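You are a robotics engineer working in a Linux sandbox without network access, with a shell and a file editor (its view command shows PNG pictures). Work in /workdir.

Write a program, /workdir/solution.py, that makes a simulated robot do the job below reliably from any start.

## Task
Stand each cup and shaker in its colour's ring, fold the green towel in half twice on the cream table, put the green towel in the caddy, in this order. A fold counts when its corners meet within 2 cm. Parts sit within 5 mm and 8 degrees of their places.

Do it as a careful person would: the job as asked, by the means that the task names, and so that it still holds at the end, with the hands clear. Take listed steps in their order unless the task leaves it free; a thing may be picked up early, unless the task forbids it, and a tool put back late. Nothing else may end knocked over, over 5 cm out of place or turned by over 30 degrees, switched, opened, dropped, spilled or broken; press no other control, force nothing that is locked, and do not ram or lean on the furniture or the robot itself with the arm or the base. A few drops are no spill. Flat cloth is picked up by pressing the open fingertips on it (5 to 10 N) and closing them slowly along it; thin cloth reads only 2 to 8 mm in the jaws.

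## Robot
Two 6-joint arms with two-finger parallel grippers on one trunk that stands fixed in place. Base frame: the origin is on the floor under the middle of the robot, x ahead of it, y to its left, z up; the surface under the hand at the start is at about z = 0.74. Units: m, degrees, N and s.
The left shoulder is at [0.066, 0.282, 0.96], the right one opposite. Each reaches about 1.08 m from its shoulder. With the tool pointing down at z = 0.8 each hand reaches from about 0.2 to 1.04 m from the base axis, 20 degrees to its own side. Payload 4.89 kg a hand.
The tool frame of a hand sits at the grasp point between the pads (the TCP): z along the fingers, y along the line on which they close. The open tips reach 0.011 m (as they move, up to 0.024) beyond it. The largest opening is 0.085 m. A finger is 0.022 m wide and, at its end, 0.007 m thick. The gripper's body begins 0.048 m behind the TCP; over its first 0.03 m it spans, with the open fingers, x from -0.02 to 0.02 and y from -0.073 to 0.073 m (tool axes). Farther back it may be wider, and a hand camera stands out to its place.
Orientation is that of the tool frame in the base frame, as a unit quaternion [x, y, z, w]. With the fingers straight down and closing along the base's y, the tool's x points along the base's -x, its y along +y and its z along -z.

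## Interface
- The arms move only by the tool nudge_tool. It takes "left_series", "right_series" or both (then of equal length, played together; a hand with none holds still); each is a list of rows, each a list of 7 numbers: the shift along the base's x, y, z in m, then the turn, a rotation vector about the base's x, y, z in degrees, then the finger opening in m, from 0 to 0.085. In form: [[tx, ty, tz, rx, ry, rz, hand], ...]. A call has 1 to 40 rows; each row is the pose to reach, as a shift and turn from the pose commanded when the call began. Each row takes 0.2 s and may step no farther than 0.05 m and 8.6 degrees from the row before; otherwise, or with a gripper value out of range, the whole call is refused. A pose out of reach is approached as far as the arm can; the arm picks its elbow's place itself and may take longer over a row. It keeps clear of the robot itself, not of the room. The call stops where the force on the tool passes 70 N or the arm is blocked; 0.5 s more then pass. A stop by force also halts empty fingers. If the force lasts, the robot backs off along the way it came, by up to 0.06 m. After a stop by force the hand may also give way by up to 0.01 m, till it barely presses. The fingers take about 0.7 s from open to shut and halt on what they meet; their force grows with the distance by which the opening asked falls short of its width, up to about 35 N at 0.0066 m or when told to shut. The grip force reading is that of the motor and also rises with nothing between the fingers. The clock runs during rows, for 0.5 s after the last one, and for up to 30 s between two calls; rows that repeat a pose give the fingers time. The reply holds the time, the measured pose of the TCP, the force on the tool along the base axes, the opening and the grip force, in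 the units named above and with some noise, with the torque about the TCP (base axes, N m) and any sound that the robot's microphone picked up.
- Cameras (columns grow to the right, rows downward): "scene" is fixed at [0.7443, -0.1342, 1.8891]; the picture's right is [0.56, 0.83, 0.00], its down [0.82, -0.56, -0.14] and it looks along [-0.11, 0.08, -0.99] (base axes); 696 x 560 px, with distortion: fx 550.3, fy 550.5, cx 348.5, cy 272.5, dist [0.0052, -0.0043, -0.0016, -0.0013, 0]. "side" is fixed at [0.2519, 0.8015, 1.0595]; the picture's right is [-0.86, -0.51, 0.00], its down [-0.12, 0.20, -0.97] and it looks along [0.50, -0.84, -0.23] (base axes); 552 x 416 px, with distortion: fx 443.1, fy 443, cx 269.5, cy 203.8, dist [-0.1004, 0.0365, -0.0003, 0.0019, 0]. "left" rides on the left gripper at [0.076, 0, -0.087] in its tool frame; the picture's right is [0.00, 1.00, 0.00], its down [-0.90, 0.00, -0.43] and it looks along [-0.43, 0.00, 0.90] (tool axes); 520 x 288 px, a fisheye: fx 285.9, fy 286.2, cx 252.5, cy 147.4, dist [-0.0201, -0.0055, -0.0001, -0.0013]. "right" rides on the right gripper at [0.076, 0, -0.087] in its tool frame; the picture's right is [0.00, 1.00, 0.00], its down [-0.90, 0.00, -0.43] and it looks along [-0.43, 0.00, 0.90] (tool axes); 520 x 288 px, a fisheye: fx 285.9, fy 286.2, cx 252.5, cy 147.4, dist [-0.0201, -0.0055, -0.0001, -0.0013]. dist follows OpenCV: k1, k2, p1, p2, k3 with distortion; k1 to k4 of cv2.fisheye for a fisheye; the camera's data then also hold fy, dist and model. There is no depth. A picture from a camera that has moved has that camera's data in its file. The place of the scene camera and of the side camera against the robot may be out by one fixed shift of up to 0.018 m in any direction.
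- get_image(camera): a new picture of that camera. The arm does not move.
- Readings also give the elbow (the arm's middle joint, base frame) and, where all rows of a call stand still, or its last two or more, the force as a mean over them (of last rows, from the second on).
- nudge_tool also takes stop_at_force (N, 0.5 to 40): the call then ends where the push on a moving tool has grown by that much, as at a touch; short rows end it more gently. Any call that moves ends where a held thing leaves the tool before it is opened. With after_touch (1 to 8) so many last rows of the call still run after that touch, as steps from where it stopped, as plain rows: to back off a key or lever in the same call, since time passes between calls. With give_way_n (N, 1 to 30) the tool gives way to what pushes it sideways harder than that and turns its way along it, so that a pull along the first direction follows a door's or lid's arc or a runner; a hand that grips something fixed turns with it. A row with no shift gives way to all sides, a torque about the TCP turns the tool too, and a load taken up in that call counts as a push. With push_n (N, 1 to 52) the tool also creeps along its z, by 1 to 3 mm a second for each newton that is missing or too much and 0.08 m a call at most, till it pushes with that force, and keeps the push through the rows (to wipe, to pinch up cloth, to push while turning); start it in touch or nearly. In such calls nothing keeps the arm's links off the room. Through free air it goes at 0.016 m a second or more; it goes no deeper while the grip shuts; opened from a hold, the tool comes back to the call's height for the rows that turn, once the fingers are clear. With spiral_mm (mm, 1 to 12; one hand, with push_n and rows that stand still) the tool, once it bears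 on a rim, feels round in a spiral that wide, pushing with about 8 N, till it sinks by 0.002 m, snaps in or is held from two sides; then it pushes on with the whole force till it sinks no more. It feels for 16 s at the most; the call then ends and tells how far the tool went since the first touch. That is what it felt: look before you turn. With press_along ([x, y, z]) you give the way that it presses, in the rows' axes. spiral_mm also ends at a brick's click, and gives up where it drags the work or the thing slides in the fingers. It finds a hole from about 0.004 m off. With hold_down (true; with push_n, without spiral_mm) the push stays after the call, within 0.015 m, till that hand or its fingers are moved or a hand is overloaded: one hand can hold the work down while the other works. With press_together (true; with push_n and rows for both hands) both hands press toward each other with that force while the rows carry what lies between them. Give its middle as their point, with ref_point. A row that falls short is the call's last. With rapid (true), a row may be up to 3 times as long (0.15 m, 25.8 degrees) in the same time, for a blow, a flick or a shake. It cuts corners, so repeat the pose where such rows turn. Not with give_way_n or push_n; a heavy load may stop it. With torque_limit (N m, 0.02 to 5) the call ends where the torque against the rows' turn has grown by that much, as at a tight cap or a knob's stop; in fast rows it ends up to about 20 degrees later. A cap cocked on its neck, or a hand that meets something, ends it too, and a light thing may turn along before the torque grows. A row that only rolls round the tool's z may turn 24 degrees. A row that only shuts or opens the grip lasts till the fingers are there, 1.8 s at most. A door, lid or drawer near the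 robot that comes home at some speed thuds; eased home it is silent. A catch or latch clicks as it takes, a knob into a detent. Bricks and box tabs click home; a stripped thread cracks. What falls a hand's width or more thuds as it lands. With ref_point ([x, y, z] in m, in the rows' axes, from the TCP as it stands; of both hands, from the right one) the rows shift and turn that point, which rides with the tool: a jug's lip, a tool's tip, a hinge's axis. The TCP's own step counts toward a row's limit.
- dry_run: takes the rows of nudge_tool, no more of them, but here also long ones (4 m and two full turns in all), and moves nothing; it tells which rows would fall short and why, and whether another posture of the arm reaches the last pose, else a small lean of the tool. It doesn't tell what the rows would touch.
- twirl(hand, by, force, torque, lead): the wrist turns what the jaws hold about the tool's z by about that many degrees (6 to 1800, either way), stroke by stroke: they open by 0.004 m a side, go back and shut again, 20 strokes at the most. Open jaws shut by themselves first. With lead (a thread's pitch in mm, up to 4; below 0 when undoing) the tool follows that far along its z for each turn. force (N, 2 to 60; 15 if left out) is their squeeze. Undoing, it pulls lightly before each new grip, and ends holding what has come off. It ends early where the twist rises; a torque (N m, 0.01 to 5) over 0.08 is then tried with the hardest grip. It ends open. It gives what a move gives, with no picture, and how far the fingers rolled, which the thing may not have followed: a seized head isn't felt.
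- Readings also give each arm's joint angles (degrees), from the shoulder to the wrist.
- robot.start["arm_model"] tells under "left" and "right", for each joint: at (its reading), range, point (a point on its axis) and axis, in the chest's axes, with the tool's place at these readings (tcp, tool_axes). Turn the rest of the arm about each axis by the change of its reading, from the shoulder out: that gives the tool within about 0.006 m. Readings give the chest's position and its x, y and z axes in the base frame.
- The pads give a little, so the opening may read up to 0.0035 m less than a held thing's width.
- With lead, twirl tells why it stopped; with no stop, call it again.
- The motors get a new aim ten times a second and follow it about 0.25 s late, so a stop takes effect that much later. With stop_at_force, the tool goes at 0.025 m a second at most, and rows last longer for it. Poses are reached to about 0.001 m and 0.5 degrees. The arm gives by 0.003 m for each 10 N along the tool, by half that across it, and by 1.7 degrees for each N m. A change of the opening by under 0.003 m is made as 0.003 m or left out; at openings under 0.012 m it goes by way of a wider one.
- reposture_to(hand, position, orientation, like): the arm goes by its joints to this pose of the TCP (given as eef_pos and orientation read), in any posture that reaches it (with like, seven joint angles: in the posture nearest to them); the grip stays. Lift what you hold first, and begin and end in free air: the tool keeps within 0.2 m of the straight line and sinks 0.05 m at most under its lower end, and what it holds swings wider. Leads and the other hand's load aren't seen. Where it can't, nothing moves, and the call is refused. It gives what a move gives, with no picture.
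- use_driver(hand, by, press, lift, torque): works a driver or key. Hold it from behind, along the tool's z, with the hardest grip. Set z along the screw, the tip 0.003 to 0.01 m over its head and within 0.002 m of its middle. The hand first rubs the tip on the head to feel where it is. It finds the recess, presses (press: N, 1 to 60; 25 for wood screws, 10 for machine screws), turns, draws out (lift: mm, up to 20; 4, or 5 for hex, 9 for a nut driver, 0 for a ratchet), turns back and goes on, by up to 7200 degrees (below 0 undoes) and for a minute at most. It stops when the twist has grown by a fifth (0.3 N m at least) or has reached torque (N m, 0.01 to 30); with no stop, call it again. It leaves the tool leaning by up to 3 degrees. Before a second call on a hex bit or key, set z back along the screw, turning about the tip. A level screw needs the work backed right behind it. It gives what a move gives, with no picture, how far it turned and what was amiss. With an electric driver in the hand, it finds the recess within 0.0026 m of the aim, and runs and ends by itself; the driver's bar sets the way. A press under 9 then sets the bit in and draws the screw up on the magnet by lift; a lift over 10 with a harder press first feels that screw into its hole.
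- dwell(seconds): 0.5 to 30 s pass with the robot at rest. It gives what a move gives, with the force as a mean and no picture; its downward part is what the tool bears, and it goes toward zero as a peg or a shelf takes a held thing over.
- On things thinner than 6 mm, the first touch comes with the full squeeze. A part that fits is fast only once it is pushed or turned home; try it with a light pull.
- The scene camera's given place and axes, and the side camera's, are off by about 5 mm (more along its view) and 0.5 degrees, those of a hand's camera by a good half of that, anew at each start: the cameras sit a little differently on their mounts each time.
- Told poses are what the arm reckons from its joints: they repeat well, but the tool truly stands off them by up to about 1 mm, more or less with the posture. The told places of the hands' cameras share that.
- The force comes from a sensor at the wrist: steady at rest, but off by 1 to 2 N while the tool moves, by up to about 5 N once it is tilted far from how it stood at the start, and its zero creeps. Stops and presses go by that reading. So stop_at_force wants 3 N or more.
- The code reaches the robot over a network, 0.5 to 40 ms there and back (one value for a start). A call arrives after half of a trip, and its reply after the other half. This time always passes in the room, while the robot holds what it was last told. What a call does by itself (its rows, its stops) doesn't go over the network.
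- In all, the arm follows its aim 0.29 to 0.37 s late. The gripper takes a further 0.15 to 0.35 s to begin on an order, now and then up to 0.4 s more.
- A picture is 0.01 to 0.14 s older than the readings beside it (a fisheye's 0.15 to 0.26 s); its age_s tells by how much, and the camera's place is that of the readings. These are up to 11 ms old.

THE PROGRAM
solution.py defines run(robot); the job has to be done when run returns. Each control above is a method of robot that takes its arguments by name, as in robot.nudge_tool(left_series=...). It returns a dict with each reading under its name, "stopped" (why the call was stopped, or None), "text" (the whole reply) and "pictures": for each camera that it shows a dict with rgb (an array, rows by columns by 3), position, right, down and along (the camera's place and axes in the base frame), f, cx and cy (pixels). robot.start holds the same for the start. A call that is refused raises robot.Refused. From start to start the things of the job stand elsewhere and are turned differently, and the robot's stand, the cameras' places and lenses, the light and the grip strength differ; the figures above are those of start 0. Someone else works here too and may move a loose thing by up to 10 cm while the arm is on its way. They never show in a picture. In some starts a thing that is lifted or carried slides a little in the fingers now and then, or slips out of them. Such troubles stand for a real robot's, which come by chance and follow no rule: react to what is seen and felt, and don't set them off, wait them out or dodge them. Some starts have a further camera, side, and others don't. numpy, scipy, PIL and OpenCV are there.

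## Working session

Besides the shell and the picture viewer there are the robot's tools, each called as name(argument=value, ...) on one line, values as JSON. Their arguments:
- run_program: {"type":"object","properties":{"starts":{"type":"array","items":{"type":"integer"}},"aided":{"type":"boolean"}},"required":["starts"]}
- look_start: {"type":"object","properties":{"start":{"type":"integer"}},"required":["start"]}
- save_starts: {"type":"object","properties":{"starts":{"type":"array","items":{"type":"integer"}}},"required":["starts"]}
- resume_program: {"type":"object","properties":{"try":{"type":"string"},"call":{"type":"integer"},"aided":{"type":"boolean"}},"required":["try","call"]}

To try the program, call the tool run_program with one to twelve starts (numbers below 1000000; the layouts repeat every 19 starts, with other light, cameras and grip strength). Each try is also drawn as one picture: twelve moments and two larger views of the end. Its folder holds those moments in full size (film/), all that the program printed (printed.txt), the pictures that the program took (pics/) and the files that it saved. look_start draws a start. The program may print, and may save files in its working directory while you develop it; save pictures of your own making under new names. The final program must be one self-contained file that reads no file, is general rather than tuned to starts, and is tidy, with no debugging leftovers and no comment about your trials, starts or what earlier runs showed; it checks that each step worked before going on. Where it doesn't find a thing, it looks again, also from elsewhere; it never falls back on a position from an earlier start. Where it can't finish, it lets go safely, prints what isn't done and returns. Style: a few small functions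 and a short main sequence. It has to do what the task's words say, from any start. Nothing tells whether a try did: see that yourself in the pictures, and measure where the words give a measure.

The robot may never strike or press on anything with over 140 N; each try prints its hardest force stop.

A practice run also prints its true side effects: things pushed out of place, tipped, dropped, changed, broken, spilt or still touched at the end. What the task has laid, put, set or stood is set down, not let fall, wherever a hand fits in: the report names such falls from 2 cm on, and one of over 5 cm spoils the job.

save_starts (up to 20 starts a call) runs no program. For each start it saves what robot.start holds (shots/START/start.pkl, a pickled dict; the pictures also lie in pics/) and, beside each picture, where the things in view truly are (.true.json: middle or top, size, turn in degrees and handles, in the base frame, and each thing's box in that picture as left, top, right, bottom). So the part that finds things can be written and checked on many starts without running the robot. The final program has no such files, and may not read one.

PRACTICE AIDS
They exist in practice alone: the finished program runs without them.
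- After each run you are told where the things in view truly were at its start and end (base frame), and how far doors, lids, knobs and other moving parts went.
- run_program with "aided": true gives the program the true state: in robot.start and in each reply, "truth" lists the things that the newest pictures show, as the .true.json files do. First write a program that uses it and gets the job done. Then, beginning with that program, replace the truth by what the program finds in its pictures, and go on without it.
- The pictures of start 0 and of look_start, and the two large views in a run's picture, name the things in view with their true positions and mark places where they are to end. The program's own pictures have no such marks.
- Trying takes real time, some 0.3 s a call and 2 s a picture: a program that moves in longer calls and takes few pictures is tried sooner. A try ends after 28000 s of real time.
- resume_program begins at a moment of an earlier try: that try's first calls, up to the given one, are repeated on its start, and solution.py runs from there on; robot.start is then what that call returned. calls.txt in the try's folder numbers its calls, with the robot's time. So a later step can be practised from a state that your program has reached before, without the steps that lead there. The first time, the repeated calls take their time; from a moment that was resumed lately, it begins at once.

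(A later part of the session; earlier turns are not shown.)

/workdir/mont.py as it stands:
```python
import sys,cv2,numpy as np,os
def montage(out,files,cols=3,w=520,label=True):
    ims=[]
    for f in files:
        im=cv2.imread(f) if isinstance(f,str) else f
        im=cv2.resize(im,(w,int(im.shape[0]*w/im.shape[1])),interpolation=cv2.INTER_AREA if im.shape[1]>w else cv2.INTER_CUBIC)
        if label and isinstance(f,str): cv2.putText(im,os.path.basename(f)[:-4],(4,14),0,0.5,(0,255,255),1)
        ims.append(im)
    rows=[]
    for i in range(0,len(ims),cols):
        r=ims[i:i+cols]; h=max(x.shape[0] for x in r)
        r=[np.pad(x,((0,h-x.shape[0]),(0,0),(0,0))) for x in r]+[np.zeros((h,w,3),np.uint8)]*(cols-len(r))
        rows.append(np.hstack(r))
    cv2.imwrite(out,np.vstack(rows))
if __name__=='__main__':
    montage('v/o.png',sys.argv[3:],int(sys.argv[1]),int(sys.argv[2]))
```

View /workdir/v/o.png

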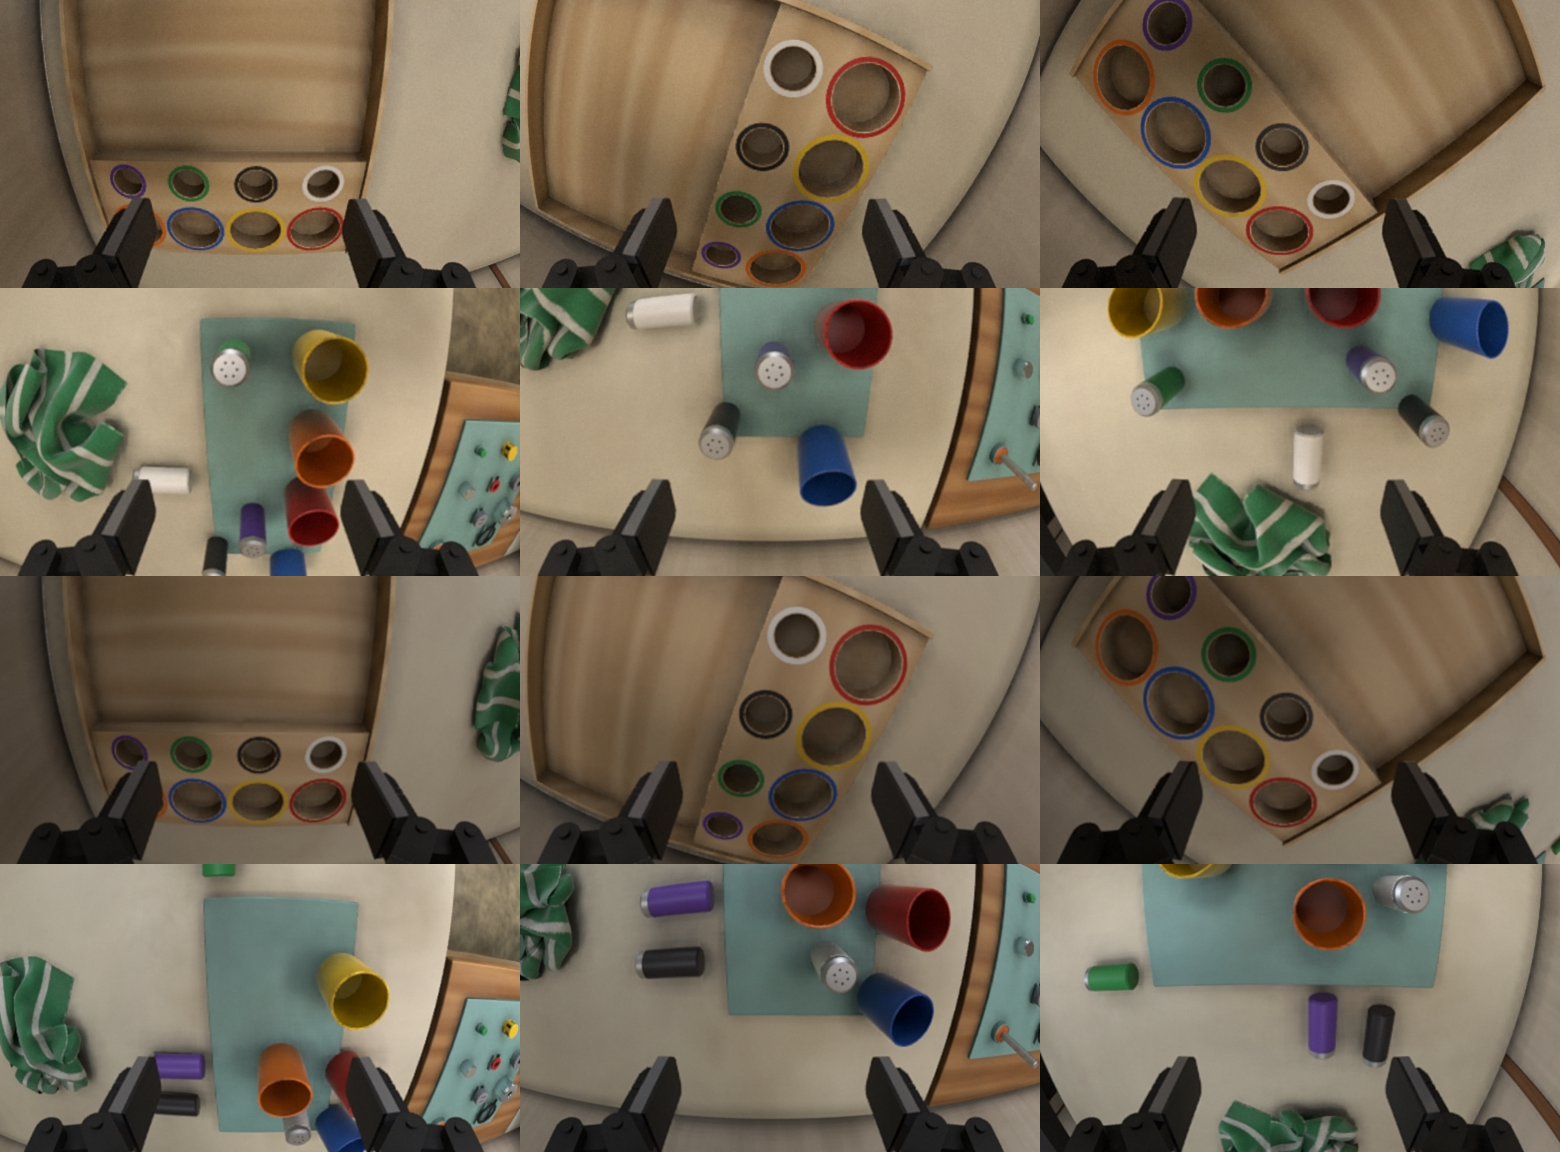

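```bash
cd /workdir; mkdir -p src; cat > src/core.py <<'EOF'
import cv2
import numpy as np
from scipy import ndimage
from scipy.optimize import least_squares, minimize
from scipy.spatial.transform import Rotation as Rot

HANDS = ("left", "right")
SIDE = {"left": 1.0, "right": -1.0}
OTHER = {"left": "right", "right": "left"}
UP = np.array([0.0, 0.0, 1.0])
TABLE_Z = 0.74
FULL_OPEN = 0.085


class Failed(Exception):
    """A step did not work and cannot be repaired."""


def norm(v):
    return np.linalg.norm(v, axis=-1)


def unit(v):
    v = np.asarray(v, float)
    return v / np.maximum(norm(v), 1e-12)[..., None]


def heading(degrees):
    return np.array([np.cos(np.radians(degrees)), np.sin(np.radians(degrees))])


def bearing(v):
    return float(np.degrees(np.arctan2(v[1], v[0])))


def wrap(degrees, period=360.0):
    return (degrees + period / 2) % period - period / 2


def across(v):
    return np.array([-v[1], v[0]])


def at_height(xy, z):
    xy = np.asarray(xy, float)[..., :2]
    return np.concatenate([xy, np.broadcast_to(z, xy.shape[:-1])[..., None]], axis=-1)


# ---------------------------------------------------------------- arms
# A pose is [x, y, z, lean_x, lean_y, yaw, opening]: the tool hangs straight down, is turned by
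# yaw about the vertical, and then its wrist leans toward (lean_x, lean_y) by that many degrees.

DOWN = Rot.from_quat([0, 1, 0, 0])


def pose(xy, z, yaw=0.0, opening=FULL_OPEN, lean=(0.0, 0.0)):
    return np.array([xy[0], xy[1], z, lean[0], lean[1], yaw, opening], float)


def rotation(q):
    return (Rot.from_rotvec([-q[4], q[3], 0], degrees=True)
            * Rot.from_euler("z", q[5], degrees=True) * DOWN)


def pose_of(position, turn, opening, near_yaw=0.0):
    back = -turn.apply(UP)
    lean = unit(back[:2]) * np.degrees(np.arccos(np.clip(back[2], -1, 1)))
    flat = Rot.from_rotvec([lean[1], -lean[0], 0], degrees=True) * turn
    yaw = near_yaw + wrap(bearing(flat.apply([-1, 0, 0])) - near_yaw)
    return pose(position, position[2], yaw, opening, lean)


def shifted(q, dx=0.0, dy=0.0, dz=0.0):
    return q + np.array([dx, dy, dz, 0, 0, 0, 0])


def opened(q, opening):
    return np.append(q[:6], opening)


def tip_reach(opening):
    """How far the fingertips stand beyond the TCP."""
    return np.sqrt(0.0575 ** 2 - (opening / 2 - 0.0055) ** 2) - 0.033


class Rig:
    """Moves both arms through lists of poses and keeps track of where they were sent."""

    def __init__(self, robot):
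        self.robot = robot
        self.reply = robot.start
        self.at = {h: pose((0, 0), 0, opening=robot.start[h + "_width"]) for h in HANDS}
        self.at = {h: self.measured(h) for h in HANDS}

    def measured(self, hand):
        q = self.at[hand]
        return pose_of(self.reply[hand + "_eef_pos"], Rot.from_quat(self.reply[hand + "_orientation"]),
                       min(q[6], FULL_OPEN), q[5])

    def width(self, hand):
        return self.reply[hand + "_width"]

    def force(self, hand):
        return np.array(self.reply.get(hand + "_mean force", self.reply[hand + "_force"]))

    def move(self, paths, step=0.048, hold=0, **options):
        """Plays {hand: [poses]} together; returns why it was stopped, or None."""
        hands = list(paths)
        legs = max(len(p) for p in paths.values())
        last, rows = np.array([self.at[h] for h in hands]), []
        for i in range(legs):
            goal = np.array([paths[h][min(i, len(paths[h]) - 1)] for h in hands])
            d = goal - last
            n = max(norm(d[:, :3]).max() / step, np.hypot(norm(d[:, 3:5]), 1.3 * d[:, 5]).max() / 8.3, 1)
            n = int(np.ceil(n - 1e-6))
            rows += [last + d * k / n for k in range(1, n + 1)]
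            last = goal
        rows += rows[-1:] * hold
        while rows:
            count = self._rows_for_one_call(hands, rows)
            stop = self._play(hands, rows[:count], options)
            if stop:
                return stop
            rows = rows[count:]
        return None

    def _rows_for_one_call(self, hands, rows):
        start = np.array([self.at[h] for h in hands])
        swing = [(norm(r[:, 3:5] - start[:, 3:5]) + abs(r[:, 5] - start[:, 5])).max() for r in rows[:40]]
        return next((i for i, s in enumerate(swing) if s > 175), len(swing))

    def _play(self, hands, rows, options):
        series = {}
        for i, h in enumerate(hands):
            back = rotation(self.at[h]).inv()
            series[h + "_series"] = [
                [*(r[i, :3] - self.at[h][:3]).tolist(),
                 *(rotation(r[i]) * back).as_rotvec(degrees=True).tolist(),
                 float(np.clip(r[i, 6], 0, FULL_OPEN))] for r in rows]
        self.reply = self.robot.nudge_tool(**series, **options)
        for i, h in enumerate(hands):
            self.at[h] = rows[-1][i].copy()
            real = self.measured(h)
            turned = np.degrees((rotation(real) * rotation(self.at[h]).inv()).magnitude())
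            if self.reply["stopped"] or norm(real[:3] - self.at[h][:3]) > 0.002 or turned > 1.5:
                self.at[h] = real
        return self.reply["stopped"]

    def go(self, hand, *path, **options):
        return self.move({hand: path}, **options)

    def grip(self, hands, opening):
        self.move({h: [opened(self.at[h], opening)] for h in hands})

    def picture(self, camera):
        return self.robot.get_image(camera=camera)["pictures"][camera]
EOF
cat > src/dev.py <<'EOF'

# ---- development only
import time, pickle, builtins
_LOG = open('log.txt', 'a')
_T0 = time.time()
def log(*a):
    _LOG.write(' '.join(str(np.round(x, 4).tolist()) if isinstance(x, (np.ndarray, float)) else str(x) for x in a) + '\n'); _LOG.flush()
class Spy:
    def __init__(s, robot):
        s.r = robot; s.start = robot.start; s.Refused = robot.Refused; s.n = 0; s.truth = {}; s.last = robot.start
        s.note(robot.start)
    def note(s, o):
        for x in o.get('truth', []) or []:
            s.truth[x['name'] + (' top' if 'top' in x and x['name'] == 'caddy' else '')] = x
    def __getattr__(s, name):
        f = getattr(s.r, name)
        def call(**kw):
            t = time.time(); s.n += 1
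            o = f(**kw); s.note(o)
            if name == 'get_image':
                p = dict(o['pictures'][kw['camera']]); p['rgb'] = cv2.imencode('.png', p['rgb'][:, :, ::-1])[1]
                with open('shots.pkl', 'ab') as fh:
                    pickle.dump(dict(n=s.n, cam=kw['camera'], pic=p, truth=o.get('truth'), read={k: v for k, v in s.last.items() if k not in ('pictures', 'text', 'truth')}, tag=TAG[0]), fh)
                tw = [x for x in o.get('truth') or [] if 'own_corners' in x]
                log('#%d' % s.n, 'pic', kw['camera'], TAG[0], *([tw[0]['own_corners'], tw[0]['lies_open']] if tw and TAG[0].startswith('T') else []))
            elif 't' in o:
                s.last = o
                hs = [h for h in HANDS if h + '_series' in kw] or HANDS
                log('#%d' % s.n, name[:5], 't=%.1f real=%.0f' % (o['t'], time.time() - _T0), {k: v for k, v in kw.items() if 'series' not in k} or '', (o['stopped'] or '')[:90],
                    *['| %s %s F%s w%.4f' % (h[0], o[h + '_eef_pos'], o[h + '_force'], o[h + '_width']) for h in hs], *[l for l in o['text'].split('\n') if 'sound' in l or 'heard' in l])
            return o
        return call
TAG = ['']
def tag(t):
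    TAG[0] = t; log('==', t)
EOF
cat > src/exp1.py <<'EOF'

def corners(rig, cam='scene'):
    rig.picture(cam)
    return np.array(rig.robot.truth['green towel']['own_corners'])

def park(h): return pose((0.36, SIDE[h] * 0.36), 1.05, 0, 0.04)

def pinch(rig, h, xy, yaw, w=0.04, top=0.745):
    z = top + tip_reach(w)
    rig.go(h, pose(xy, max(0.88, z + 0.05), yaw, w), pose(xy, z + 0.004, yaw, w))
    rig.go(h, pose(xy, TABLE_Z + tip_reach(w) - 0.004, yaw, w), step=0.003, stop_at_force=4)
    q = rig.at[h]
    rig.go(h, opened(q, w / 2), opened(q, 0), push_n=7)
    rig.go(h, shifted(rig.at[h], dz=0.03))

def run(robot):
    rig = Rig(Spy(robot)); tr = rig.robot.truth
    T = np.array(tr['cream table']['top'])[:2]
    tag('T heap')
    rig.move({h: [park(h)] for h in HANDS})
    c = corners(rig); m = np.array(tr['green towel']['centre'])
    u = unit((m - c[3])[:2])
    pinch(rig, 'left', c[3, :2] + 0.022 * u, wrap(bearing(u), 180))
    x0 = T[0] - 0.16; yc = T[1] + 0.02
    tag('T hang')
    q = rig.at['left']
    rig.go('left', pose(q, 1.0, q[5], 0), pose((x0, yc - 0.1), 1.34, -90, 0), step=0.04, hold=3)
    corners(rig, 'left'); rig.picture('side')
    rig.go('left', pose((x0, yc - 0.08), 1.30, -90, 0), pose((x0, yc + 0.12), 1.08, -90, 0), pose((x0, yc + 0.27), 0.95, -90, 0), step=0.03)
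    tag('T tail')
    rig.go('right', pose((x0, yc - 0.2), 0.92, 90, 0.05))
    c = corners(rig, 'right'); rig.picture('side')
    u = unit((c[3] - c[1])[:2])
    pinch(rig, 'right', c[1, :2] + 0.022 * u, bearing(u), 0.05)
    rig.picture('right')
    tag('T diagonal')
    def both(x, z, half=0.245): return {h: pose((x, yc + SIDE[h] * half), z, -90 * SIDE[h], 0) for h in HANDS}
    def path(*ps): return {h: [p[h] for p in ps] for h in HANDS}
    rig.move(path(both(x0, 1.0, 0.23), both(T[0] + 0.1, 1.08)), step=0.03, hold=3)
    corners(rig, 'right'); rig.picture('side'); rig.picture('scene')
    rig.move(path(both(T[0] + 0.08, 1.02), both(T[0] - 0.1, 0.84), both(T[0] - 0.2, 0.775)), step=0.03)
    rig.picture('scene'); rig.picture('side')
    rig.grip(HANDS, 0.04)
    rig.move({h: [shifted(rig.at[h], dz=0.1), park(h)] for h in HANDS})
    tag('T ears')
    corners(rig); rig.picture('side')
EOF
cat > build.sh <<'EOF'
#!/bin/bash
cd /workdir; F=""; for f in "$@"; do F="$F src/$f.py"; done; cat $F > solution.py; python3 -c "import ast;ast.parse(open('solution.py').read())" && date
EOF
chmod +x build.sh; ./build.sh core dev exp1
```

```text
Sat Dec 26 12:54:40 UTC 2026
```

run_program(starts=[1,4,8], aided=true)

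```text
start 1: the program ran to its end; ended at 57 s after 29 calls; force stops 0; side effects: none; picture: runs/004_start1/film.png
truly, at the start (base frame, m): red picnic cup middle [0.777, 0.386, 0.783], turned -91.0 degrees; yellow picnic cup middle [0.607, 0.389, 0.783], turned -91.0 degrees; blue picnic cup middle [0.862, 0.384, 0.783], turned -91.0 degrees; orange picnic cup middle [0.698, 0.363, 0.783], turned 80.0 degrees; salt shaker middle [0.691, 0.303, 0.784], turned -91.0 degrees; pepper shaker middle [0.864, 0.27, 0.784], turned -142.0 degrees; herb shaker middle [0.632, 0.297, 0.784], turned -155.0 degrees; spice shaker middle [0.796, 0.312, 0.784], turned 156.0 degrees; green towel middle [0.699, -0.051, 0.763], its own corners [[0.741, 0.027, 0.741], [0.79, -0.123, 0.742], [0.714, -0.108, 0.81], [0.62, 0.071, 0.742]], 24% lying open; cream table top [0.639, -0.039, 0.74], turned 90.0 degrees; caddy top [0.642, -0.429, 0.746], turned -90.0 degrees; cup board middle [0.734, 0.347, 0.744], turned -91.0 degrees; caddy middle [0.704, -0.429, 0.758], turned -90.0 degrees
truly, at the end (base frame, m): red picnic cup middle [0.777, 0.386, 0.783], turned -91.0 degrees; yellow picnic cup middle [0.607, 0.389, 0.783], turned -91.0 degrees; blue picnic cup middle [0.862, 0.384, 0.783], turned -91.0 degrees; orange picnic cup middle [0.698, 0.363, 0.783], turned 80.0 degrees; salt shaker middle [0.691, 0.303, 0.784], turned -91.0 degrees; pepper shaker middle [0.864, 0.27, 0.784], turned -142.0 degrees; herb shaker middle [0.632, 0.297, 0.784], turned -155.0 degrees; spice shaker middle [0.796, 0.312, 0.784], turned 156.0 degrees; green towel middle [0.589, -0.219, 0.761], its own corners [[0.582, -0.223, 0.741], [0.432, -0.293, 0.748], [0.669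, -0.184, 0.742], [0.769, -0.154, 0.741]], 26% lying open; cream table top [0.639, -0.039, 0.74], turned 90.0 degrees; caddy top [0.642, -0.429, 0.746], turned -90.0 degrees

start 4: the program ran to its end; ended at 48 s after 29 calls; force stops 0; side effects: none; picture: runs/004_start4/film.png
truly, at the start (base frame, m): red picnic cup middle [0.746, 0.291, 0.783], turned -90.0 degrees; yellow picnic cup middle [0.576, 0.291, 0.783], turned -90.0 degrees; blue picnic cup middle [0.854, 0.274, 0.783], turned -73.0 degrees; orange picnic cup middle [0.661, 0.291, 0.783], turned -90.0 degrees; salt shaker middle [0.635, 0.118, 0.756], turned 180.0 degrees; pepper shaker middle [0.863, 0.12, 0.756], turned 0.0 degrees; herb shaker middle [0.535, 0.096, 0.776], turned -54.0 degrees; spice shaker middle [0.7, 0.209, 0.784], turned 36.0 degrees; green towel middle [0.712, -0.085, 0.762], its own corners [[0.694, -0.012, 0.748], [0.825, -0.098, 0.743], [0.756, -0.181, 0.759], [0.578, -0.002, 0.741]], 24% lying open; cream table top [0.639, -0.139, 0.74], turned 90.0 degrees; caddy top [0.642, -0.529, 0.746], turned -90.0 degrees; caddy middle [0.704, -0.529, 0.758], turned -90.0 degrees; cup board middle [0.704, 0.251, 0.744], turned -90.0 degrees
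truly, at the end (base frame, m): red picnic cup middle [0.746, 0.291, 0.783], turned -90.0 degrees; yellow picnic cup middle [0.576, 0.291, 0.783], turned -90.0 degrees; blue picnic cup middle [0.854, 0.274, 0.783], turned -73.0 degrees; orange picnic cup middle [0.661, 0.291, 0.783], turned -90.0 degrees; salt shaker middle [0.635, 0.118, 0.756], turned 180.0 degrees; pepper shaker middle [0.863, 0.12, 0.756], turned 0.0 degrees; herb shaker middle [0.535, 0.096, 0.776], turned -54.0 degrees; spice shaker middle [0.7, 0.209, 0.784], turned 36.0 degrees; green towel middle [0.592, -0.309, 0.759], its own corners [[0.728, -0.373, 0.741], [0.419, -0.396, 0.756], [0.582, -0.354, 0.741], [0.664, -0.191, 0.741]], 26% lying open; cream table top [0.639, -0.139, 0.74], turned 90.0 degrees; caddy top [0.642, -0.529, 0.746], turned -90.0 degrees

start 8: the program ran to its end; ended at 48 s after 29 calls; force stops 0; side effects: none; picture: runs/004_start8/film.png
truly, at the start (base frame, m): red picnic cup middle [0.793, 0.394, 0.783], turned -7.0 degrees; yellow picnic cup middle [0.574, 0.413, 0.783], turned -13.0 degrees; blue picnic cup middle [0.868, 0.376, 0.783], turned -178.0 degrees; orange picnic cup middle [0.665, 0.443, 0.781], turned 66.0 degrees; salt shaker middle [0.627, 0.296, 0.784], turned 58.0 degrees; pepper shaker middle [0.831, 0.306, 0.784], turned -90.0 degrees; herb shaker middle [0.576, 0.306, 0.784], turned -90.0 degrees; spice shaker middle [0.759, 0.219, 0.756], turned -1.0 degrees; green towel middle [0.685, -0.034, 0.762], its own corners [[0.723, 0.029, 0.747], [0.756, -0.122, 0.742], [0.687, -0.1, 0.801], [0.649, 0.121, 0.741]], 24% lying open; cream table top [0.639, -0.039, 0.74], turned 90.0 degrees; caddy top [0.642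, -0.429, 0.746], turned -90.0 degrees; cup board middle [0.704, 0.351, 0.744], turned -90.0 degrees; caddy middle [0.704, -0.429, 0.758], turned -90.0 degrees
truly, at the end (base frame, m): red picnic cup middle [0.793, 0.394, 0.783], turned -7.0 degrees; yellow picnic cup middle [0.574, 0.413, 0.783], turned -13.0 degrees; blue picnic cup middle [0.868, 0.376, 0.783], turned -178.0 degrees; orange picnic cup middle [0.665, 0.443, 0.781], turned 66.0 degrees; salt shaker middle [0.627, 0.296, 0.784], turned 58.0 degrees; pepper shaker middle [0.831, 0.306, 0.784], turned -90.0 degrees; herb shaker middle [0.576, 0.306, 0.784], turned -90.0 degrees; spice shaker middle [0.759, 0.219, 0.756], turned -1.0 degrees; green towel middle [0.496, -0.058, 0.746], its own corners [[0.642, 0.017, 0.741], [0.457, -0.338, 0.76], [0.693, -0.132, 0.743], [0.426, 0.217, 0.755]], 56% lying open; cream table top [0.639, -0.039, 0.74], turned 90.0 degrees; caddy top [0.642, -0.429, 0.746], turned -90.0 degrees
```

```bash
cd /workdir; cat > shots.py <<'EOF'
import pickle,sys,cv2,glob,numpy as np
from mont import montage
def load(run):
    out=[]
    try:
        with open(run+'/shots.pkl','rb') as f:
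            while True:
                d=pickle.load(f); d['pic']['rgb']=cv2.imdecode(d['pic']['rgb'],1)[:,:,::-1].copy(); out.append(d)
    except (EOFError,FileNotFoundError): pass
    return out
def bgr(d,extra=''):
    im=d['pic']['rgb'][:,:,::-1].copy()
    cv2.putText(im,f"{extra}#{d['n']} {d['tag']}",(4,22),0,0.7,(0,255,255),2); return im
if __name__=='__main__':
    cols,w=int(sys.argv[1]),int(sys.argv[2]); cond=sys.argv[3]
    ims=[]
    for r in sys.argv[4:]:
        for run in sorted(glob.glob('runs/'+r)):
            for d in load(run):
                if eval(cond,dict(n=d['n'],cam=d['cam'],tag=d['tag'])): ims.append(bgr(d,run.split('start')[1]))
    montage('v/o.png',ims,cols,w); print(len(ims))
EOF
cut -c1-230 runs/004_start1/log.txt; python3 shots.py 6 270 True '004*'
```

```text
== T heap
#1 nudge t=2.3 real=3   | l [0.3598, 0.3598, 1.0495] F[1.0, -0.3, 0.3] w0.0400 | r [0.3598, -0.3602, 1.0498] F[0.2, 0.1, -0.4] w0.0407
#2 pic scene T heap [[0.741, 0.027, 0.741], [0.79, -0.123, 0.742], [0.714, -0.108, 0.81], [0.62, 0.071, 0.742]] 0.24
#3 nudge t=5.7 real=10   | l [0.6318, 0.0522, 0.7717] F[0.5, -0.3, 0.2] w0.0400
#4 nudge t=7.4 real=14 {'stop_at_force': 4} stopped in row 5 (left hand): the force on the tool changed by as much as was asked; the c | l [0.632, 0.0524, 0.7639] F[0.2, 0.2, 1.8] w0.0400
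#5 nudge t=14.3 real=39 {'push_n': 7}  | l [0.6324, 0.0519, 0.7656] F[-1.6, 0.2, 8.8] w0.0004
#6 nudge t=15.3 real=43   | l [0.6316, 0.0527, 0.7918] F[0.0, 0.7, -0.2] w0.0000
== T hang
#7 nudge t=19.8 real=49   | l [0.4923, -0.1029, 1.3086] F[0.1, -0.2, -0.1] w0.0000
#8 pic left T hang [[0.741, 0.027, 0.741], [0.79, -0.123, 0.742], [0.716, -0.104, 0.809], [0.628, 0.08, 0.741]] 0.24
#9 pic side T hang [[0.741, 0.027, 0.741], [0.79, -0.123, 0.742], [0.716, -0.104, 0.809], [0.628, 0.08, 0.741]] 0.24
#10 nudge t=24.2 real=56   | l [0.4795, 0.2509, 0.9503] F[0.5, -0.1, 0.8] w0.0000
== T tail
#11 nudge t=27.9 real=59   | r [0.4794, -0.2192, 0.9202] F[-0.1, -0.2, 0.1] w0.0495
#12 pic right T tail [[0.741, 0.027, 0.741], [0.79, -0.123, 0.742], [0.716, -0.104, 0.809], [0.628, 0.08, 0.741]] 0.24
#13 pic side T tail [[0.741, 0.027, 0.741], [0.79, -0.123, 0.742], [0.716, -0.104, 0.809], [0.628, 0.08, 0.741]] 0.24
#14 nudge t=30.8 real=68   | r [0.7763, -0.1061, 0.7708] F[0.2, -0.1, 0.3] w0.0495
#15 nudge t=32.3 real=73 {'stop_at_force': 4} stopped in row 5 (right hand): the force on the tool changed by as much as was asked; the  | r [0.7761, -0.1063, 0.7654] F[0.2, -0.6, 1.8] w0.0495
#16 nudge t=39.2 real=96 {'push_n': 7}  | r [0.7774, -0.1056, 0.7684] F[-1.0, -0.6, 5.9] w0.0068
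#17 nudge t=40.9 real=104   | r [0.7766, -0.1062, 0.7948] F[0.1, 0.0, -0.7] w0.0040
#18 pic right T tail [[0.741, 0.027, 0.741], [0.799, -0.112, 0.767], [0.716, -0.105, 0.808], [0.628, 0.08, 0.741]] 0.23
== T diagonal
#19 nudge t=46.9 real=135   | l [0.7391, 0.2263, 1.0802] F[-0.3, -0.6, 0.0] w0.0000 | r [0.7388, -0.2641, 1.0802] F[-0.1, -0.2, -0.8] w0.0040
#20 pic right T diagonal [[0.662, -0.258, 0.798], [0.753, -0.282, 1.052], [0.731, -0.166, 0.833], [0.789, -0.142, 0.741]] 0.11
#21 pic side T diagonal [[0.662, -0.257, 0.798], [0.753, -0.282, 1.052], [0.732, -0.165, 0.833], [0.789, -0.142, 0.741]] 0.11
#22 pic scene T diagonal [[0.662, -0.256, 0.798], [0.753, -0.282, 1.052], [0.732, -0.165, 0.833], [0.789, -0.142, 0.741]] 0.11
#23 nudge t=51.0 real=166   | l [0.4398, 0.2257, 0.7751] F[0.7, -0.3, -0.2] w0.0000 | r [0.4392, -0.2639, 0.7759] F[0.7, 0.1, 1.3] w0.0040
#24 pic scene T diagonal [[0.582, -0.223, 0.741], [0.453, -0.282, 0.748], [0.668, -0.184, 0.743], [0.769, -0.154, 0.741]] 0.24
#25 pic side T diagonal [[0.582, -0.223, 0.741], [0.453, -0.282, 0.748], [0.668, -0.184, 0.743], [0.769, -0.154, 0.741]] 0.24
#26 nudge t=52.4 real=174   | l [0.4397, 0.2256, 0.7751] F[0.5, 0.1, -0.3] w0.0400 | r [0.4391, -0.2639, 0.7758] F[0.5, -0.2, -0.1] w0.0400
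#27 nudge t=56.8 real=182   | l [0.3602, 0.359, 1.0497] F[1.2, 0.1, -0.9] w0.0400 | r [0.3596, -0.3592, 1.0496] F[0.3, -0.1, -0.3] w0.0400
== T ears
#28 pic scene T ears [[0.582, -0.223, 0.741], [0.432, -0.293, 0.748], [0.669, -0.184, 0.742], [0.769, -0.154, 0.741]] 0.26
#29 pic side T ears [[0.582, -0.223, 0.741], [0.432, -0.293, 0.748], [0.669, -0.184, 0.742], [0.769, -0.154, 0.741]] 0.26
39
```

View /workdir/v/o.png

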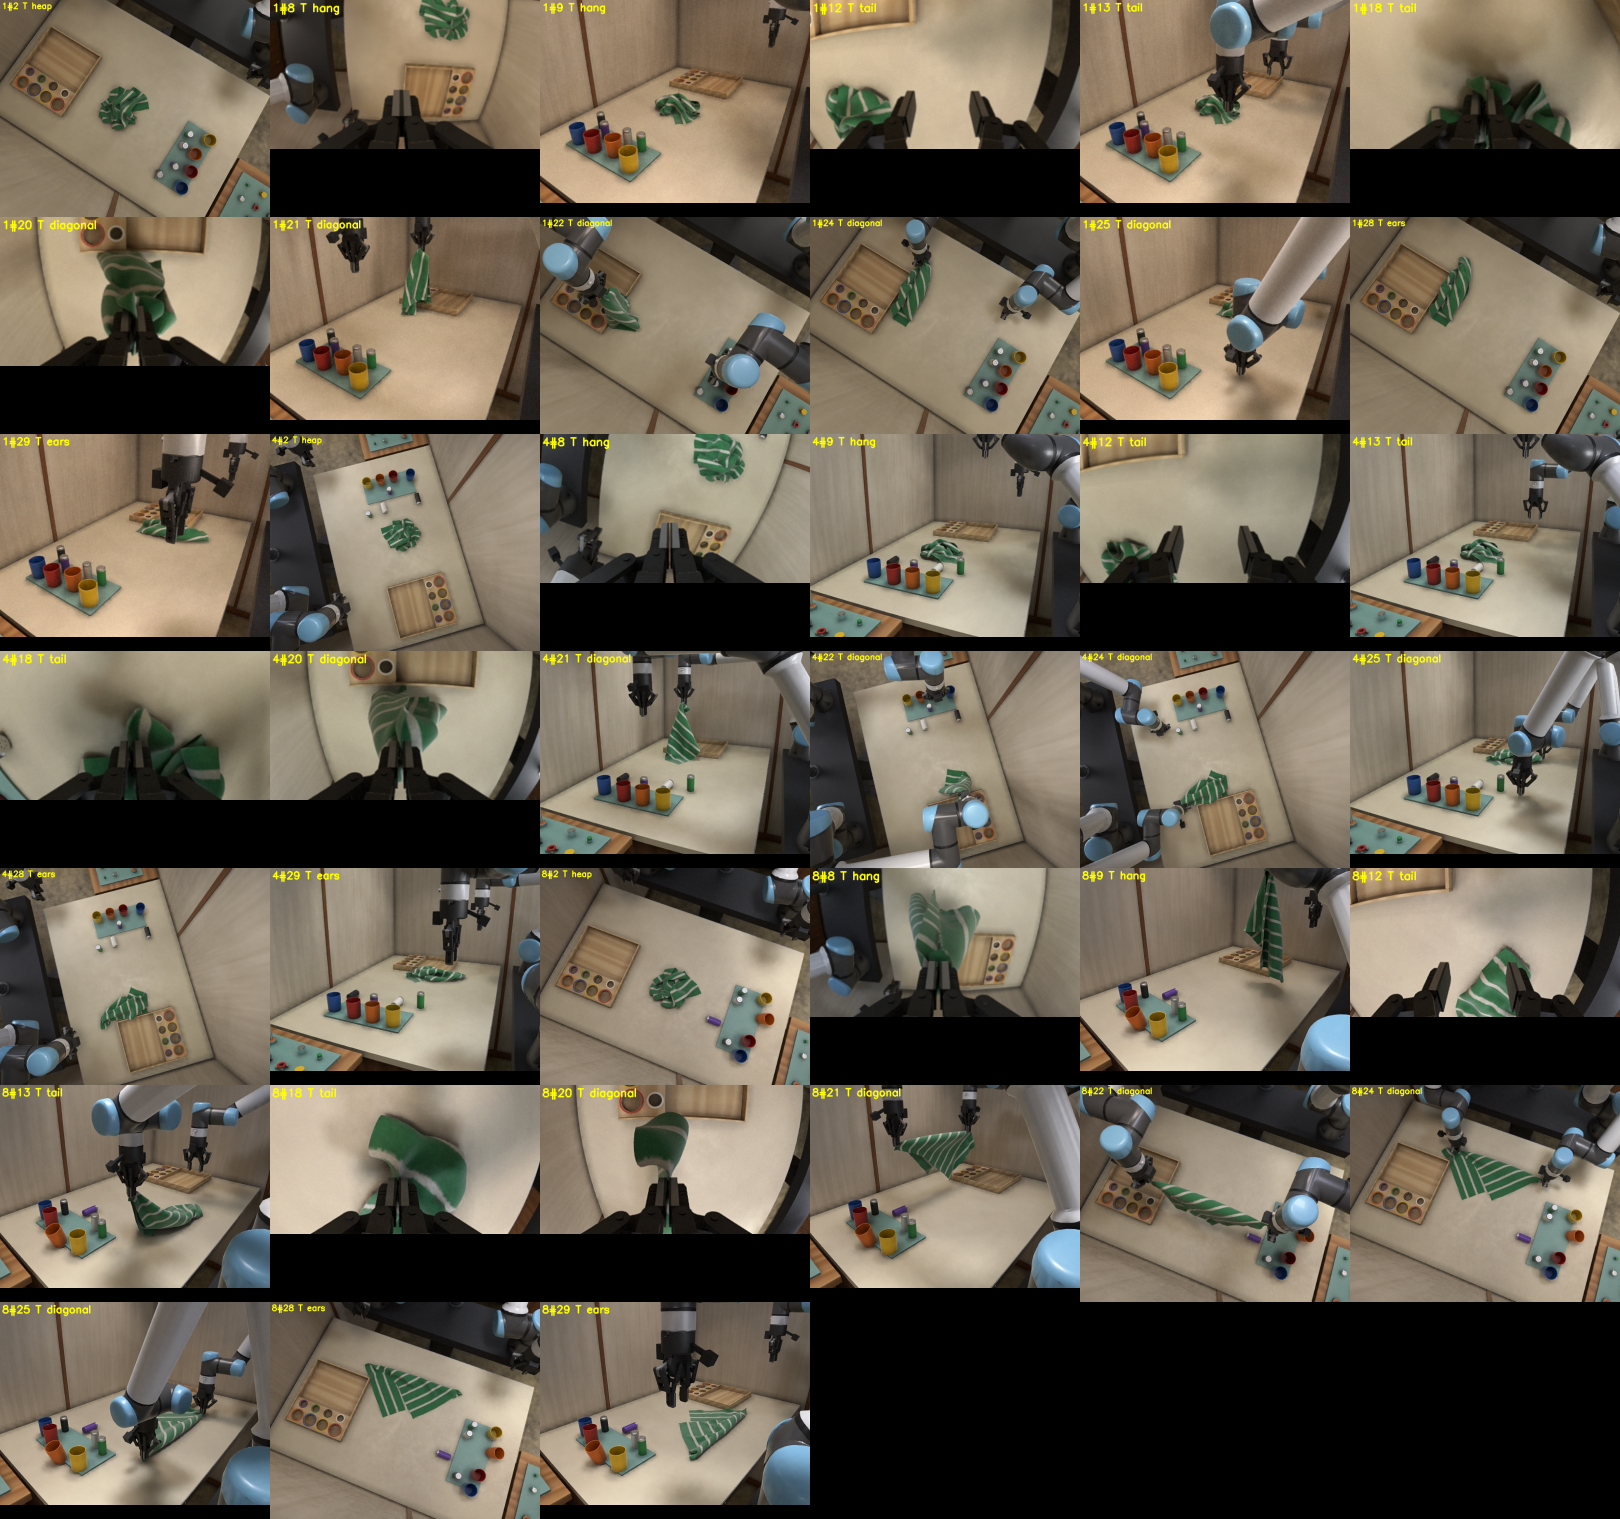

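```bash
cd /workdir; grep -A8 "T tail" runs/004_start8/log.txt | cut -c1-200 | head -9; cat > src/exp2.py <<'EOF'

def corners(rig, cam='scene'):
    rig.picture(cam)
    return np.array(rig.robot.truth['green towel']['own_corners'])

def park(h): return pose((0.36, SIDE[h] * 0.36), 1.05, 0, 0.04)

def pinch(rig, spots, w=0.04, layers=1, press=0.003):
    def at(h, dz, w): return pose(spots[h][0], TABLE_Z + 0.0013 * layers + tip_reach(w) + dz, spots[h][1], w)
    rig.move({h: [at(h, 0.09, w), at(h, 0.01, w)] for h in spots})
    rig.move({h: [at(h, -press, w)] for h in spots}, step=0.004)
    rig.move({h: [at(h, -press, v) for v in np.linspace(w, 0, int(w / 0.005) + 1)[1:]] for h in spots}, hold=1)
    rig.move({h: [at(h, 0.02, 0)] for h in spots}, step=0.012)
    log('WIDTH', [rig.width(h) for h in spots])

def run(robot):
    rig = Rig(Spy(robot)); tr = rig.robot.truth
    T = np.array(tr['cream table']['top'])[:2]
    tag('T heap')
    rig.move({h: [park(h)] for h in HANDS})
    c = corners(rig); m = np.array(tr['green towel']['centre'])
    u = unit((m - c[3])[:2])
    pinch(rig, {'left': (c[3, :2] + 0.025 * u, wrap(bearing(u) + 45, 180) - 45)})
    rig.picture('left')
    x0 = T[0] - 0.2; yc = T[1] + 0.04
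    tag('T hang')
    q = rig.at['left']
    rig.go('left', pose(q, 1.0, q[5], 0), pose((x0, yc - 0.15), 1.37, -90, 0), step=0.04, hold=3)
    corners(rig, 'side')
    rig.go('left', pose((x0, yc - 0.10), 1.30, -90, 0), pose((x0, yc + 0.12), 1.08, -90, 0), pose((x0, yc + 0.27), 0.98, -90, 0), step=0.035)
    tag('T tail')
    rig.go('right', pose((x0, yc - 0.2), 0.92, 90, 0.05))
    c = corners(rig, 'right'); rig.picture('side')
    u = unit((c[3] - c[1])[:2])
    pinch(rig, {'right': (c[1, :2] + 0.02 * u, bearing(u))}, 0.05)
    rig.picture('right')
    tag('T diagonal')
    def both(x, z, half=0.25, yaw=(-90, 90)): return {h: pose((x, yc + SIDE[h] * half), z, yaw[i], 0) for i, h in enumerate(HANDS)}
    def path(*ps): return {h: [p[h] for p in ps] for h in HANDS}
    rig.move(path(both(x0, 1.0, 0.23), both(T[0] + 0.05, 1.08)), step=0.04, hold=1)
    corners(rig, 'side')
    rig.move(path(both(T[0] + 0.0, 1.02), both(T[0] - 0.18, 0.84), both(T[0] - 0.28, 0.775)), step=0.035)
    rig.grip(['right'], 0.04)
    rig.go('right', shifted(rig.at['right'], dz=0.1), pose((T[0] - 0.1, yc - 0.1), 0.95, 90, 0.04))
    tag('T ears')
    c = corners(rig); rig.picture('right')
    e1, e2 = unit((c[3] - c[2])[:2]), unit((c[1] - c[2])[:2]); u = unit(e1 + e2)
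    pinch(rig, {'right': (c[2, :2] + 0.025 * u, bearing(u) % 180)})
    rig.picture('right')
    tag('T spread')
    yaws = (-90 - (bearing(e1) % 360 - 90), rig.at['right'][5] - (bearing(e1) % 360 - 90))
    rig.move({h: [shifted(rig.at[h], dz=0.15)] for h in HANDS})
    rig.move(path(both(T[0] - 0.1, 1.05, 0.20, yaws), both(T[0] + 0.0, 1.12, 0.215, yaws)), step=0.04, hold=1)
    corners(rig, 'side')
    rig.move(path(both(T[0] - 0.04, 1.06, 0.215, yaws), both(T[0] - 0.26, 0.84, 0.215, yaws), both(T[0] - 0.35, 0.772, 0.215, yaws)), step=0.035)
    corners(rig)
    rig.grip(HANDS, 0.04)
    rig.move({h: [shifted(rig.at[h], dz=0.1), park(h)] for h in HANDS})
    tag('T flat')
    corners(rig); rig.picture('side')
EOF
./build.sh core dev exp2
```

```text
== T tail
#11 nudge t=26.7 real=85   | r [0.4789, -0.2182, 0.9197] F[0.4, -0.3, 0.2] w0.0490
#12 pic right T tail [[0.459, 0.179, 0.741], [0.449, -0.127, 0.743], [0.462, 0.047, 0.741], [0.485, 0.261, 0.911]] 0.31
#13 pic side T tail [[0.459, 0.179, 0.741], [0.449, -0.127, 0.743], [0.462, 0.047, 0.741], [0.485, 0.261, 0.911]] 0.31
#14 nudge t=28.6 real=94   | r [0.45, -0.1047, 0.7706] F[0.5, 0.4, 0.5] w0.0490
#15 nudge t=30.1 real=99 {'stop_at_force': 4} stopped in row 5 (right hand): the force on the tool changed by as much as was asked; the  | r [0.4509, -0.104, 0.7628] F[0.7, 0.6, 1.7] w0.0490
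#16 nudge t=32.9 real=109 {'push_n': 7}  | r [0.4513, -0.1042, 0.7654] F[-0.8, 0.8, 6.6] w0.0020
#17 nudge t=33.7 real=113   | r [0.4509, -0.1046, 0.7932] F[0.4, 0.5, -0.1] w0.0020
#18 pic right T tail [[0.462, 0.178, 0.741], [0.466, -0.126, 0.746], [0.461, 0.047, 0.741], [0.485, 0.261, 0.911]] 0.29
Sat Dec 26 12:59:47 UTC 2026
```

run_program(starts=[1,4,8], aided=true)

```text
start 1: the program ran to its end; ended at 81 s after 39 calls; force stops 0; side effects: none; picture: runs/005_start1/film.png
truly, at the start (base frame, m): red picnic cup middle [0.777, 0.386, 0.783], turned -91.0 degrees; yellow picnic cup middle [0.607, 0.389, 0.783], turned -91.0 degrees; blue picnic cup middle [0.862, 0.384, 0.783], turned -91.0 degrees; orange picnic cup middle [0.698, 0.363, 0.783], turned 80.0 degrees; salt shaker middle [0.691, 0.303, 0.784], turned -91.0 degrees; pepper shaker middle [0.864, 0.27, 0.784], turned -142.0 degrees; herb shaker middle [0.632, 0.297, 0.784], turned -155.0 degrees; spice shaker middle [0.796, 0.312, 0.784], turned 156.0 degrees; green towel middle [0.699, -0.051, 0.763], its own corners [[0.741, 0.027, 0.741], [0.79, -0.123, 0.742], [0.714, -0.108, 0.81], [0.62, 0.071, 0.742]], 24% lying open; cream table top [0.639, -0.039, 0.74], turned 90.0 degrees; caddy top [0.642, -0.429, 0.746], turned -90.0 degrees; cup board middle [0.734, 0.347, 0.744], turned -91.0 degrees; caddy middle [0.704, -0.429, 0.758], turned -90.0 degrees
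truly, at the end (base frame, m): red picnic cup middle [0.777, 0.386, 0.783], turned -91.0 degrees; yellow picnic cup middle [0.607, 0.389, 0.783], turned -91.0 degrees; blue picnic cup middle [0.862, 0.384, 0.783], turned -91.0 degrees; orange picnic cup middle [0.698, 0.363, 0.783], turned 80.0 degrees; salt shaker middle [0.691, 0.303, 0.784], turned -91.0 degrees; pepper shaker middle [0.864, 0.27, 0.784], turned -142.0 degrees; herb shaker middle [0.632, 0.297, 0.784], turned -155.0 degrees; spice shaker middle [0.796, 0.312, 0.784], turned 156.0 degrees; green towel middle [0.414, -0.014, 0.741], its own corners [[0.597, 0.209, 0.743], [0.551, -0.266, 0.741], [0.231, -0.235, 0.741], [0.28, 0.23, 0.761]], 98% lying open; cream table top [0.639, -0.039, 0.74], turned 90.0 degrees; caddy top [0.642, -0.429, 0.746], turned -90.0 degrees

start 4: the program ran to its end; ended at 69 s after 39 calls; force stops 1, the hardest at 70 N; side effects: none; picture: runs/005_start4/film.png
truly, at the start (base frame, m): red picnic cup middle [0.746, 0.291, 0.783], turned -90.0 degrees; yellow picnic cup middle [0.576, 0.291, 0.783], turned -90.0 degrees; blue picnic cup middle [0.854, 0.274, 0.783], turned -73.0 degrees; orange picnic cup middle [0.661, 0.291, 0.783], turned -90.0 degrees; salt shaker middle [0.635, 0.118, 0.756], turned 180.0 degrees; pepper shaker middle [0.863, 0.12, 0.756], turned 0.0 degrees; herb shaker middle [0.535, 0.096, 0.776], turned -54.0 degrees; spice shaker middle [0.7, 0.209, 0.784], turned 36.0 degrees; green towel middle [0.712, -0.085, 0.762], its own corners [[0.694, -0.012, 0.748], [0.825, -0.098, 0.743], [0.756, -0.181, 0.759], [0.578, -0.002, 0.741]], 24% lying open; cream table top [0.639, -0.139, 0.74], turned 90.0 degrees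; caddy top [0.642, -0.529, 0.746], turned -90.0 degrees; caddy middle [0.704, -0.529, 0.758], turned -90.0 degrees; cup board middle [0.704, 0.251, 0.744], turned -90.0 degrees
truly, at the end (base frame, m): red picnic cup middle [0.746, 0.291, 0.783], turned -90.0 degrees; yellow picnic cup middle [0.576, 0.291, 0.783], turned -90.0 degrees; blue picnic cup middle [0.854, 0.274, 0.783], turned -73.0 degrees; orange picnic cup middle [0.661, 0.291, 0.783], turned -90.0 degrees; salt shaker middle [0.635, 0.118, 0.756], turned 180.0 degrees; pepper shaker middle [0.863, 0.12, 0.756], turned 0.0 degrees; herb shaker middle [0.535, 0.096, 0.776], turned -54.0 degrees; spice shaker middle [0.7, 0.209, 0.784], turned 36.0 degrees; green towel middle [0.378, -0.305, 0.758], its own corners [[0.479, -0.389, 0.775], [0.377, -0.272, 0.741], [0.361, -0.341, 0.754], [0.544, -0.332, 0.747]], 24% lying open; cream table top [0.639, -0.139, 0.74], turned 90.0 degrees; caddy top [0.642, -0.529, 0.746], turned -90.0 degrees

start 8: the program ran to its end; ended at 71 s after 39 calls; force stops 0; side effects: none; picture: runs/005_start8/film.png
truly, at the start (base frame, m): red picnic cup middle [0.793, 0.394, 0.783], turned -7.0 degrees; yellow picnic cup middle [0.574, 0.413, 0.783], turned -13.0 degrees; blue picnic cup middle [0.868, 0.376, 0.783], turned -178.0 degrees; orange picnic cup middle [0.665, 0.443, 0.781], turned 66.0 degrees; salt shaker middle [0.627, 0.296, 0.784], turned 58.0 degrees; pepper shaker middle [0.831, 0.306, 0.784], turned -90.0 degrees; herb shaker middle [0.576, 0.306, 0.784], turned -90.0 degrees; spice shaker middle [0.759, 0.219, 0.756], turned -1.0 degrees; green towel middle [0.685, -0.034, 0.762], its own corners [[0.723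, 0.029, 0.747], [0.756, -0.122, 0.742], [0.687, -0.1, 0.801], [0.649, 0.121, 0.741]], 24% lying open; cream table top [0.639, -0.039, 0.74], turned 90.0 degrees; caddy top [0.642, -0.429, 0.746], turned -90.0 degrees; cup board middle [0.704, 0.351, 0.744], turned -90.0 degrees; caddy middle [0.704, -0.429, 0.758], turned -90.0 degrees
truly, at the end (base frame, m): red picnic cup middle [0.793, 0.394, 0.783], turned -7.0 degrees; yellow picnic cup middle [0.574, 0.413, 0.783], turned -13.0 degrees; blue picnic cup middle [0.868, 0.376, 0.783], turned -178.0 degrees; orange picnic cup middle [0.665, 0.443, 0.781], turned 66.0 degrees; salt shaker middle [0.627, 0.296, 0.784], turned 58.0 degrees; pepper shaker middle [0.831, 0.306, 0.784], turned -90.0 degrees; herb shaker middle [0.576, 0.306, 0.784], turned -90.0 degrees; spice shaker middle [0.759, 0.219, 0.756], turned -1.0 degrees; green towel middle [0.341, -0.039, 0.749], its own corners [[0.391, -0.059, 0.753], [0.554, -0.19, 0.741], [0.313, -0.223, 0.766], [0.307, 0.219, 0.748]], 40% lying open; cream table top [0.639, -0.039, 0.74], turned 90.0 degrees; caddy top [0.642, -0.429, 0.746], turned -90.0 degrees
```

```bash
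cd /workdir; for s in 1 4 8; do echo S$s; grep -B2 -e WIDTH -e stopped runs/005_start$s/log.txt | cut -c1-150 | grep -v '^--'; done; python3 shots.py 6 300 "n>2 and not (cam=='side' and ('flat' in tag or 'tail' in tag))" '005*'
```

```text
S1
#5 nudge t=14.6 real=61   | l [0.6346, 0.0503, 0.7657] F[1.3, 1.5, 12.8] w0.0079
#6 nudge t=16.4 real=81   | l [0.6321, 0.0501, 0.7798] F[0.0, -0.6, -0.5] w0.0011
WIDTH [0.0011]
#16 nudge t=41.2 real=236   | r [0.5173, -0.0754, 0.7676] F[-0.7, -0.9, 20.9] w0.0079
#17 nudge t=42.4 real=244   | r [0.5146, -0.0759, 0.776] F[-0.1, 0.1, -0.8] w0.0024
WIDTH [0.0024]
#28 nudge t=63.4 real=342   | r [0.5612, -0.0647, 0.766] F[-2.0, -1.3, 14.2] w0.0024
#29 nudge t=64.5 real=346   | r [0.5587, -0.066, 0.7788] F[-0.5, -0.1, -0.6] w0.0024
WIDTH [0.0024]
S4
#4 nudge t=7.0 real=12   | l [0.5992, -0.0159, 0.7638] F[-0.8, 1.2, 6.3] w0.0400
#5 nudge t=11.1 real=43   | l [0.6003, -0.0153, 0.765] F[-1.9, 1.4, 13.1] w0.0000
#6 nudge t=12.0 real=52  stopped in row 2 (left hand): the held thing left the tool; the commanded pose is now the  | l [0.5985, -0.0147, 0.7802] F[-0
WIDTH [0.0]
#16 nudge t=29.9 real=120   | r [0.8082, -0.0884, 0.7671] F[-0.4, 1.5, 15.9] w0.0039
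#17 nudge t=30.9 real=128   | r [0.8045, -0.0909, 0.7758] F[0.4, -0.2, -0.4] w0.0036
WIDTH [0.0036]
#26 nudge t=45.6 real=233   | r [0.4802, -0.2955, 0.7739] F[0.3, 0.1, 1.0] w0.0395
#27 nudge t=47.0 real=242   | r [0.4823, -0.2949, 0.7669] F[0.8, 1.1, 15.6] w0.0412
#28 nudge t=50.9 real=276  stopped in row 9 (right hand): the force on the tool passed its limit at 70 N (the reading | r [0.4793, -0.296, 0.7694] F[-
#29 nudge t=51.9 real=283   | r [0.4806, -0.2961, 0.784] F[0.0, 0.0, -0.9] w0.0039
WIDTH [0.0039]
S8
#5 nudge t=10.3 real=44   | l [0.6557, 0.0963, 0.7661] F[-0.9, -0.4, 15.2] w0.0082
#6 nudge t=11.3 real=51   | l [0.6524, 0.0977, 0.7789] F[-0.5, 0.3, -0.8] w0.0024
WIDTH [0.0024]
#16 nudge t=31.0 real=174   | r [0.4159, -0.1523, 0.7652] F[-2.2, -0.5, 15.9] w0.0014
#17 nudge t=32.0 real=181   | r [0.4143, -0.1539, 0.7801] F[0.1, 0.2, 0.0] w0.0014
WIDTH [0.0014]
#28 nudge t=55.5 real=316   | r [0.6094, -0.0833, 0.7649] F[-0.6, 0.8, 10.9] w0.0027
#29 nudge t=56.5 real=321   | r [0.6074, -0.0842, 0.7808] F[0.2, 0.0, -0.2] w0.0027
WIDTH [0.0027]
33
```

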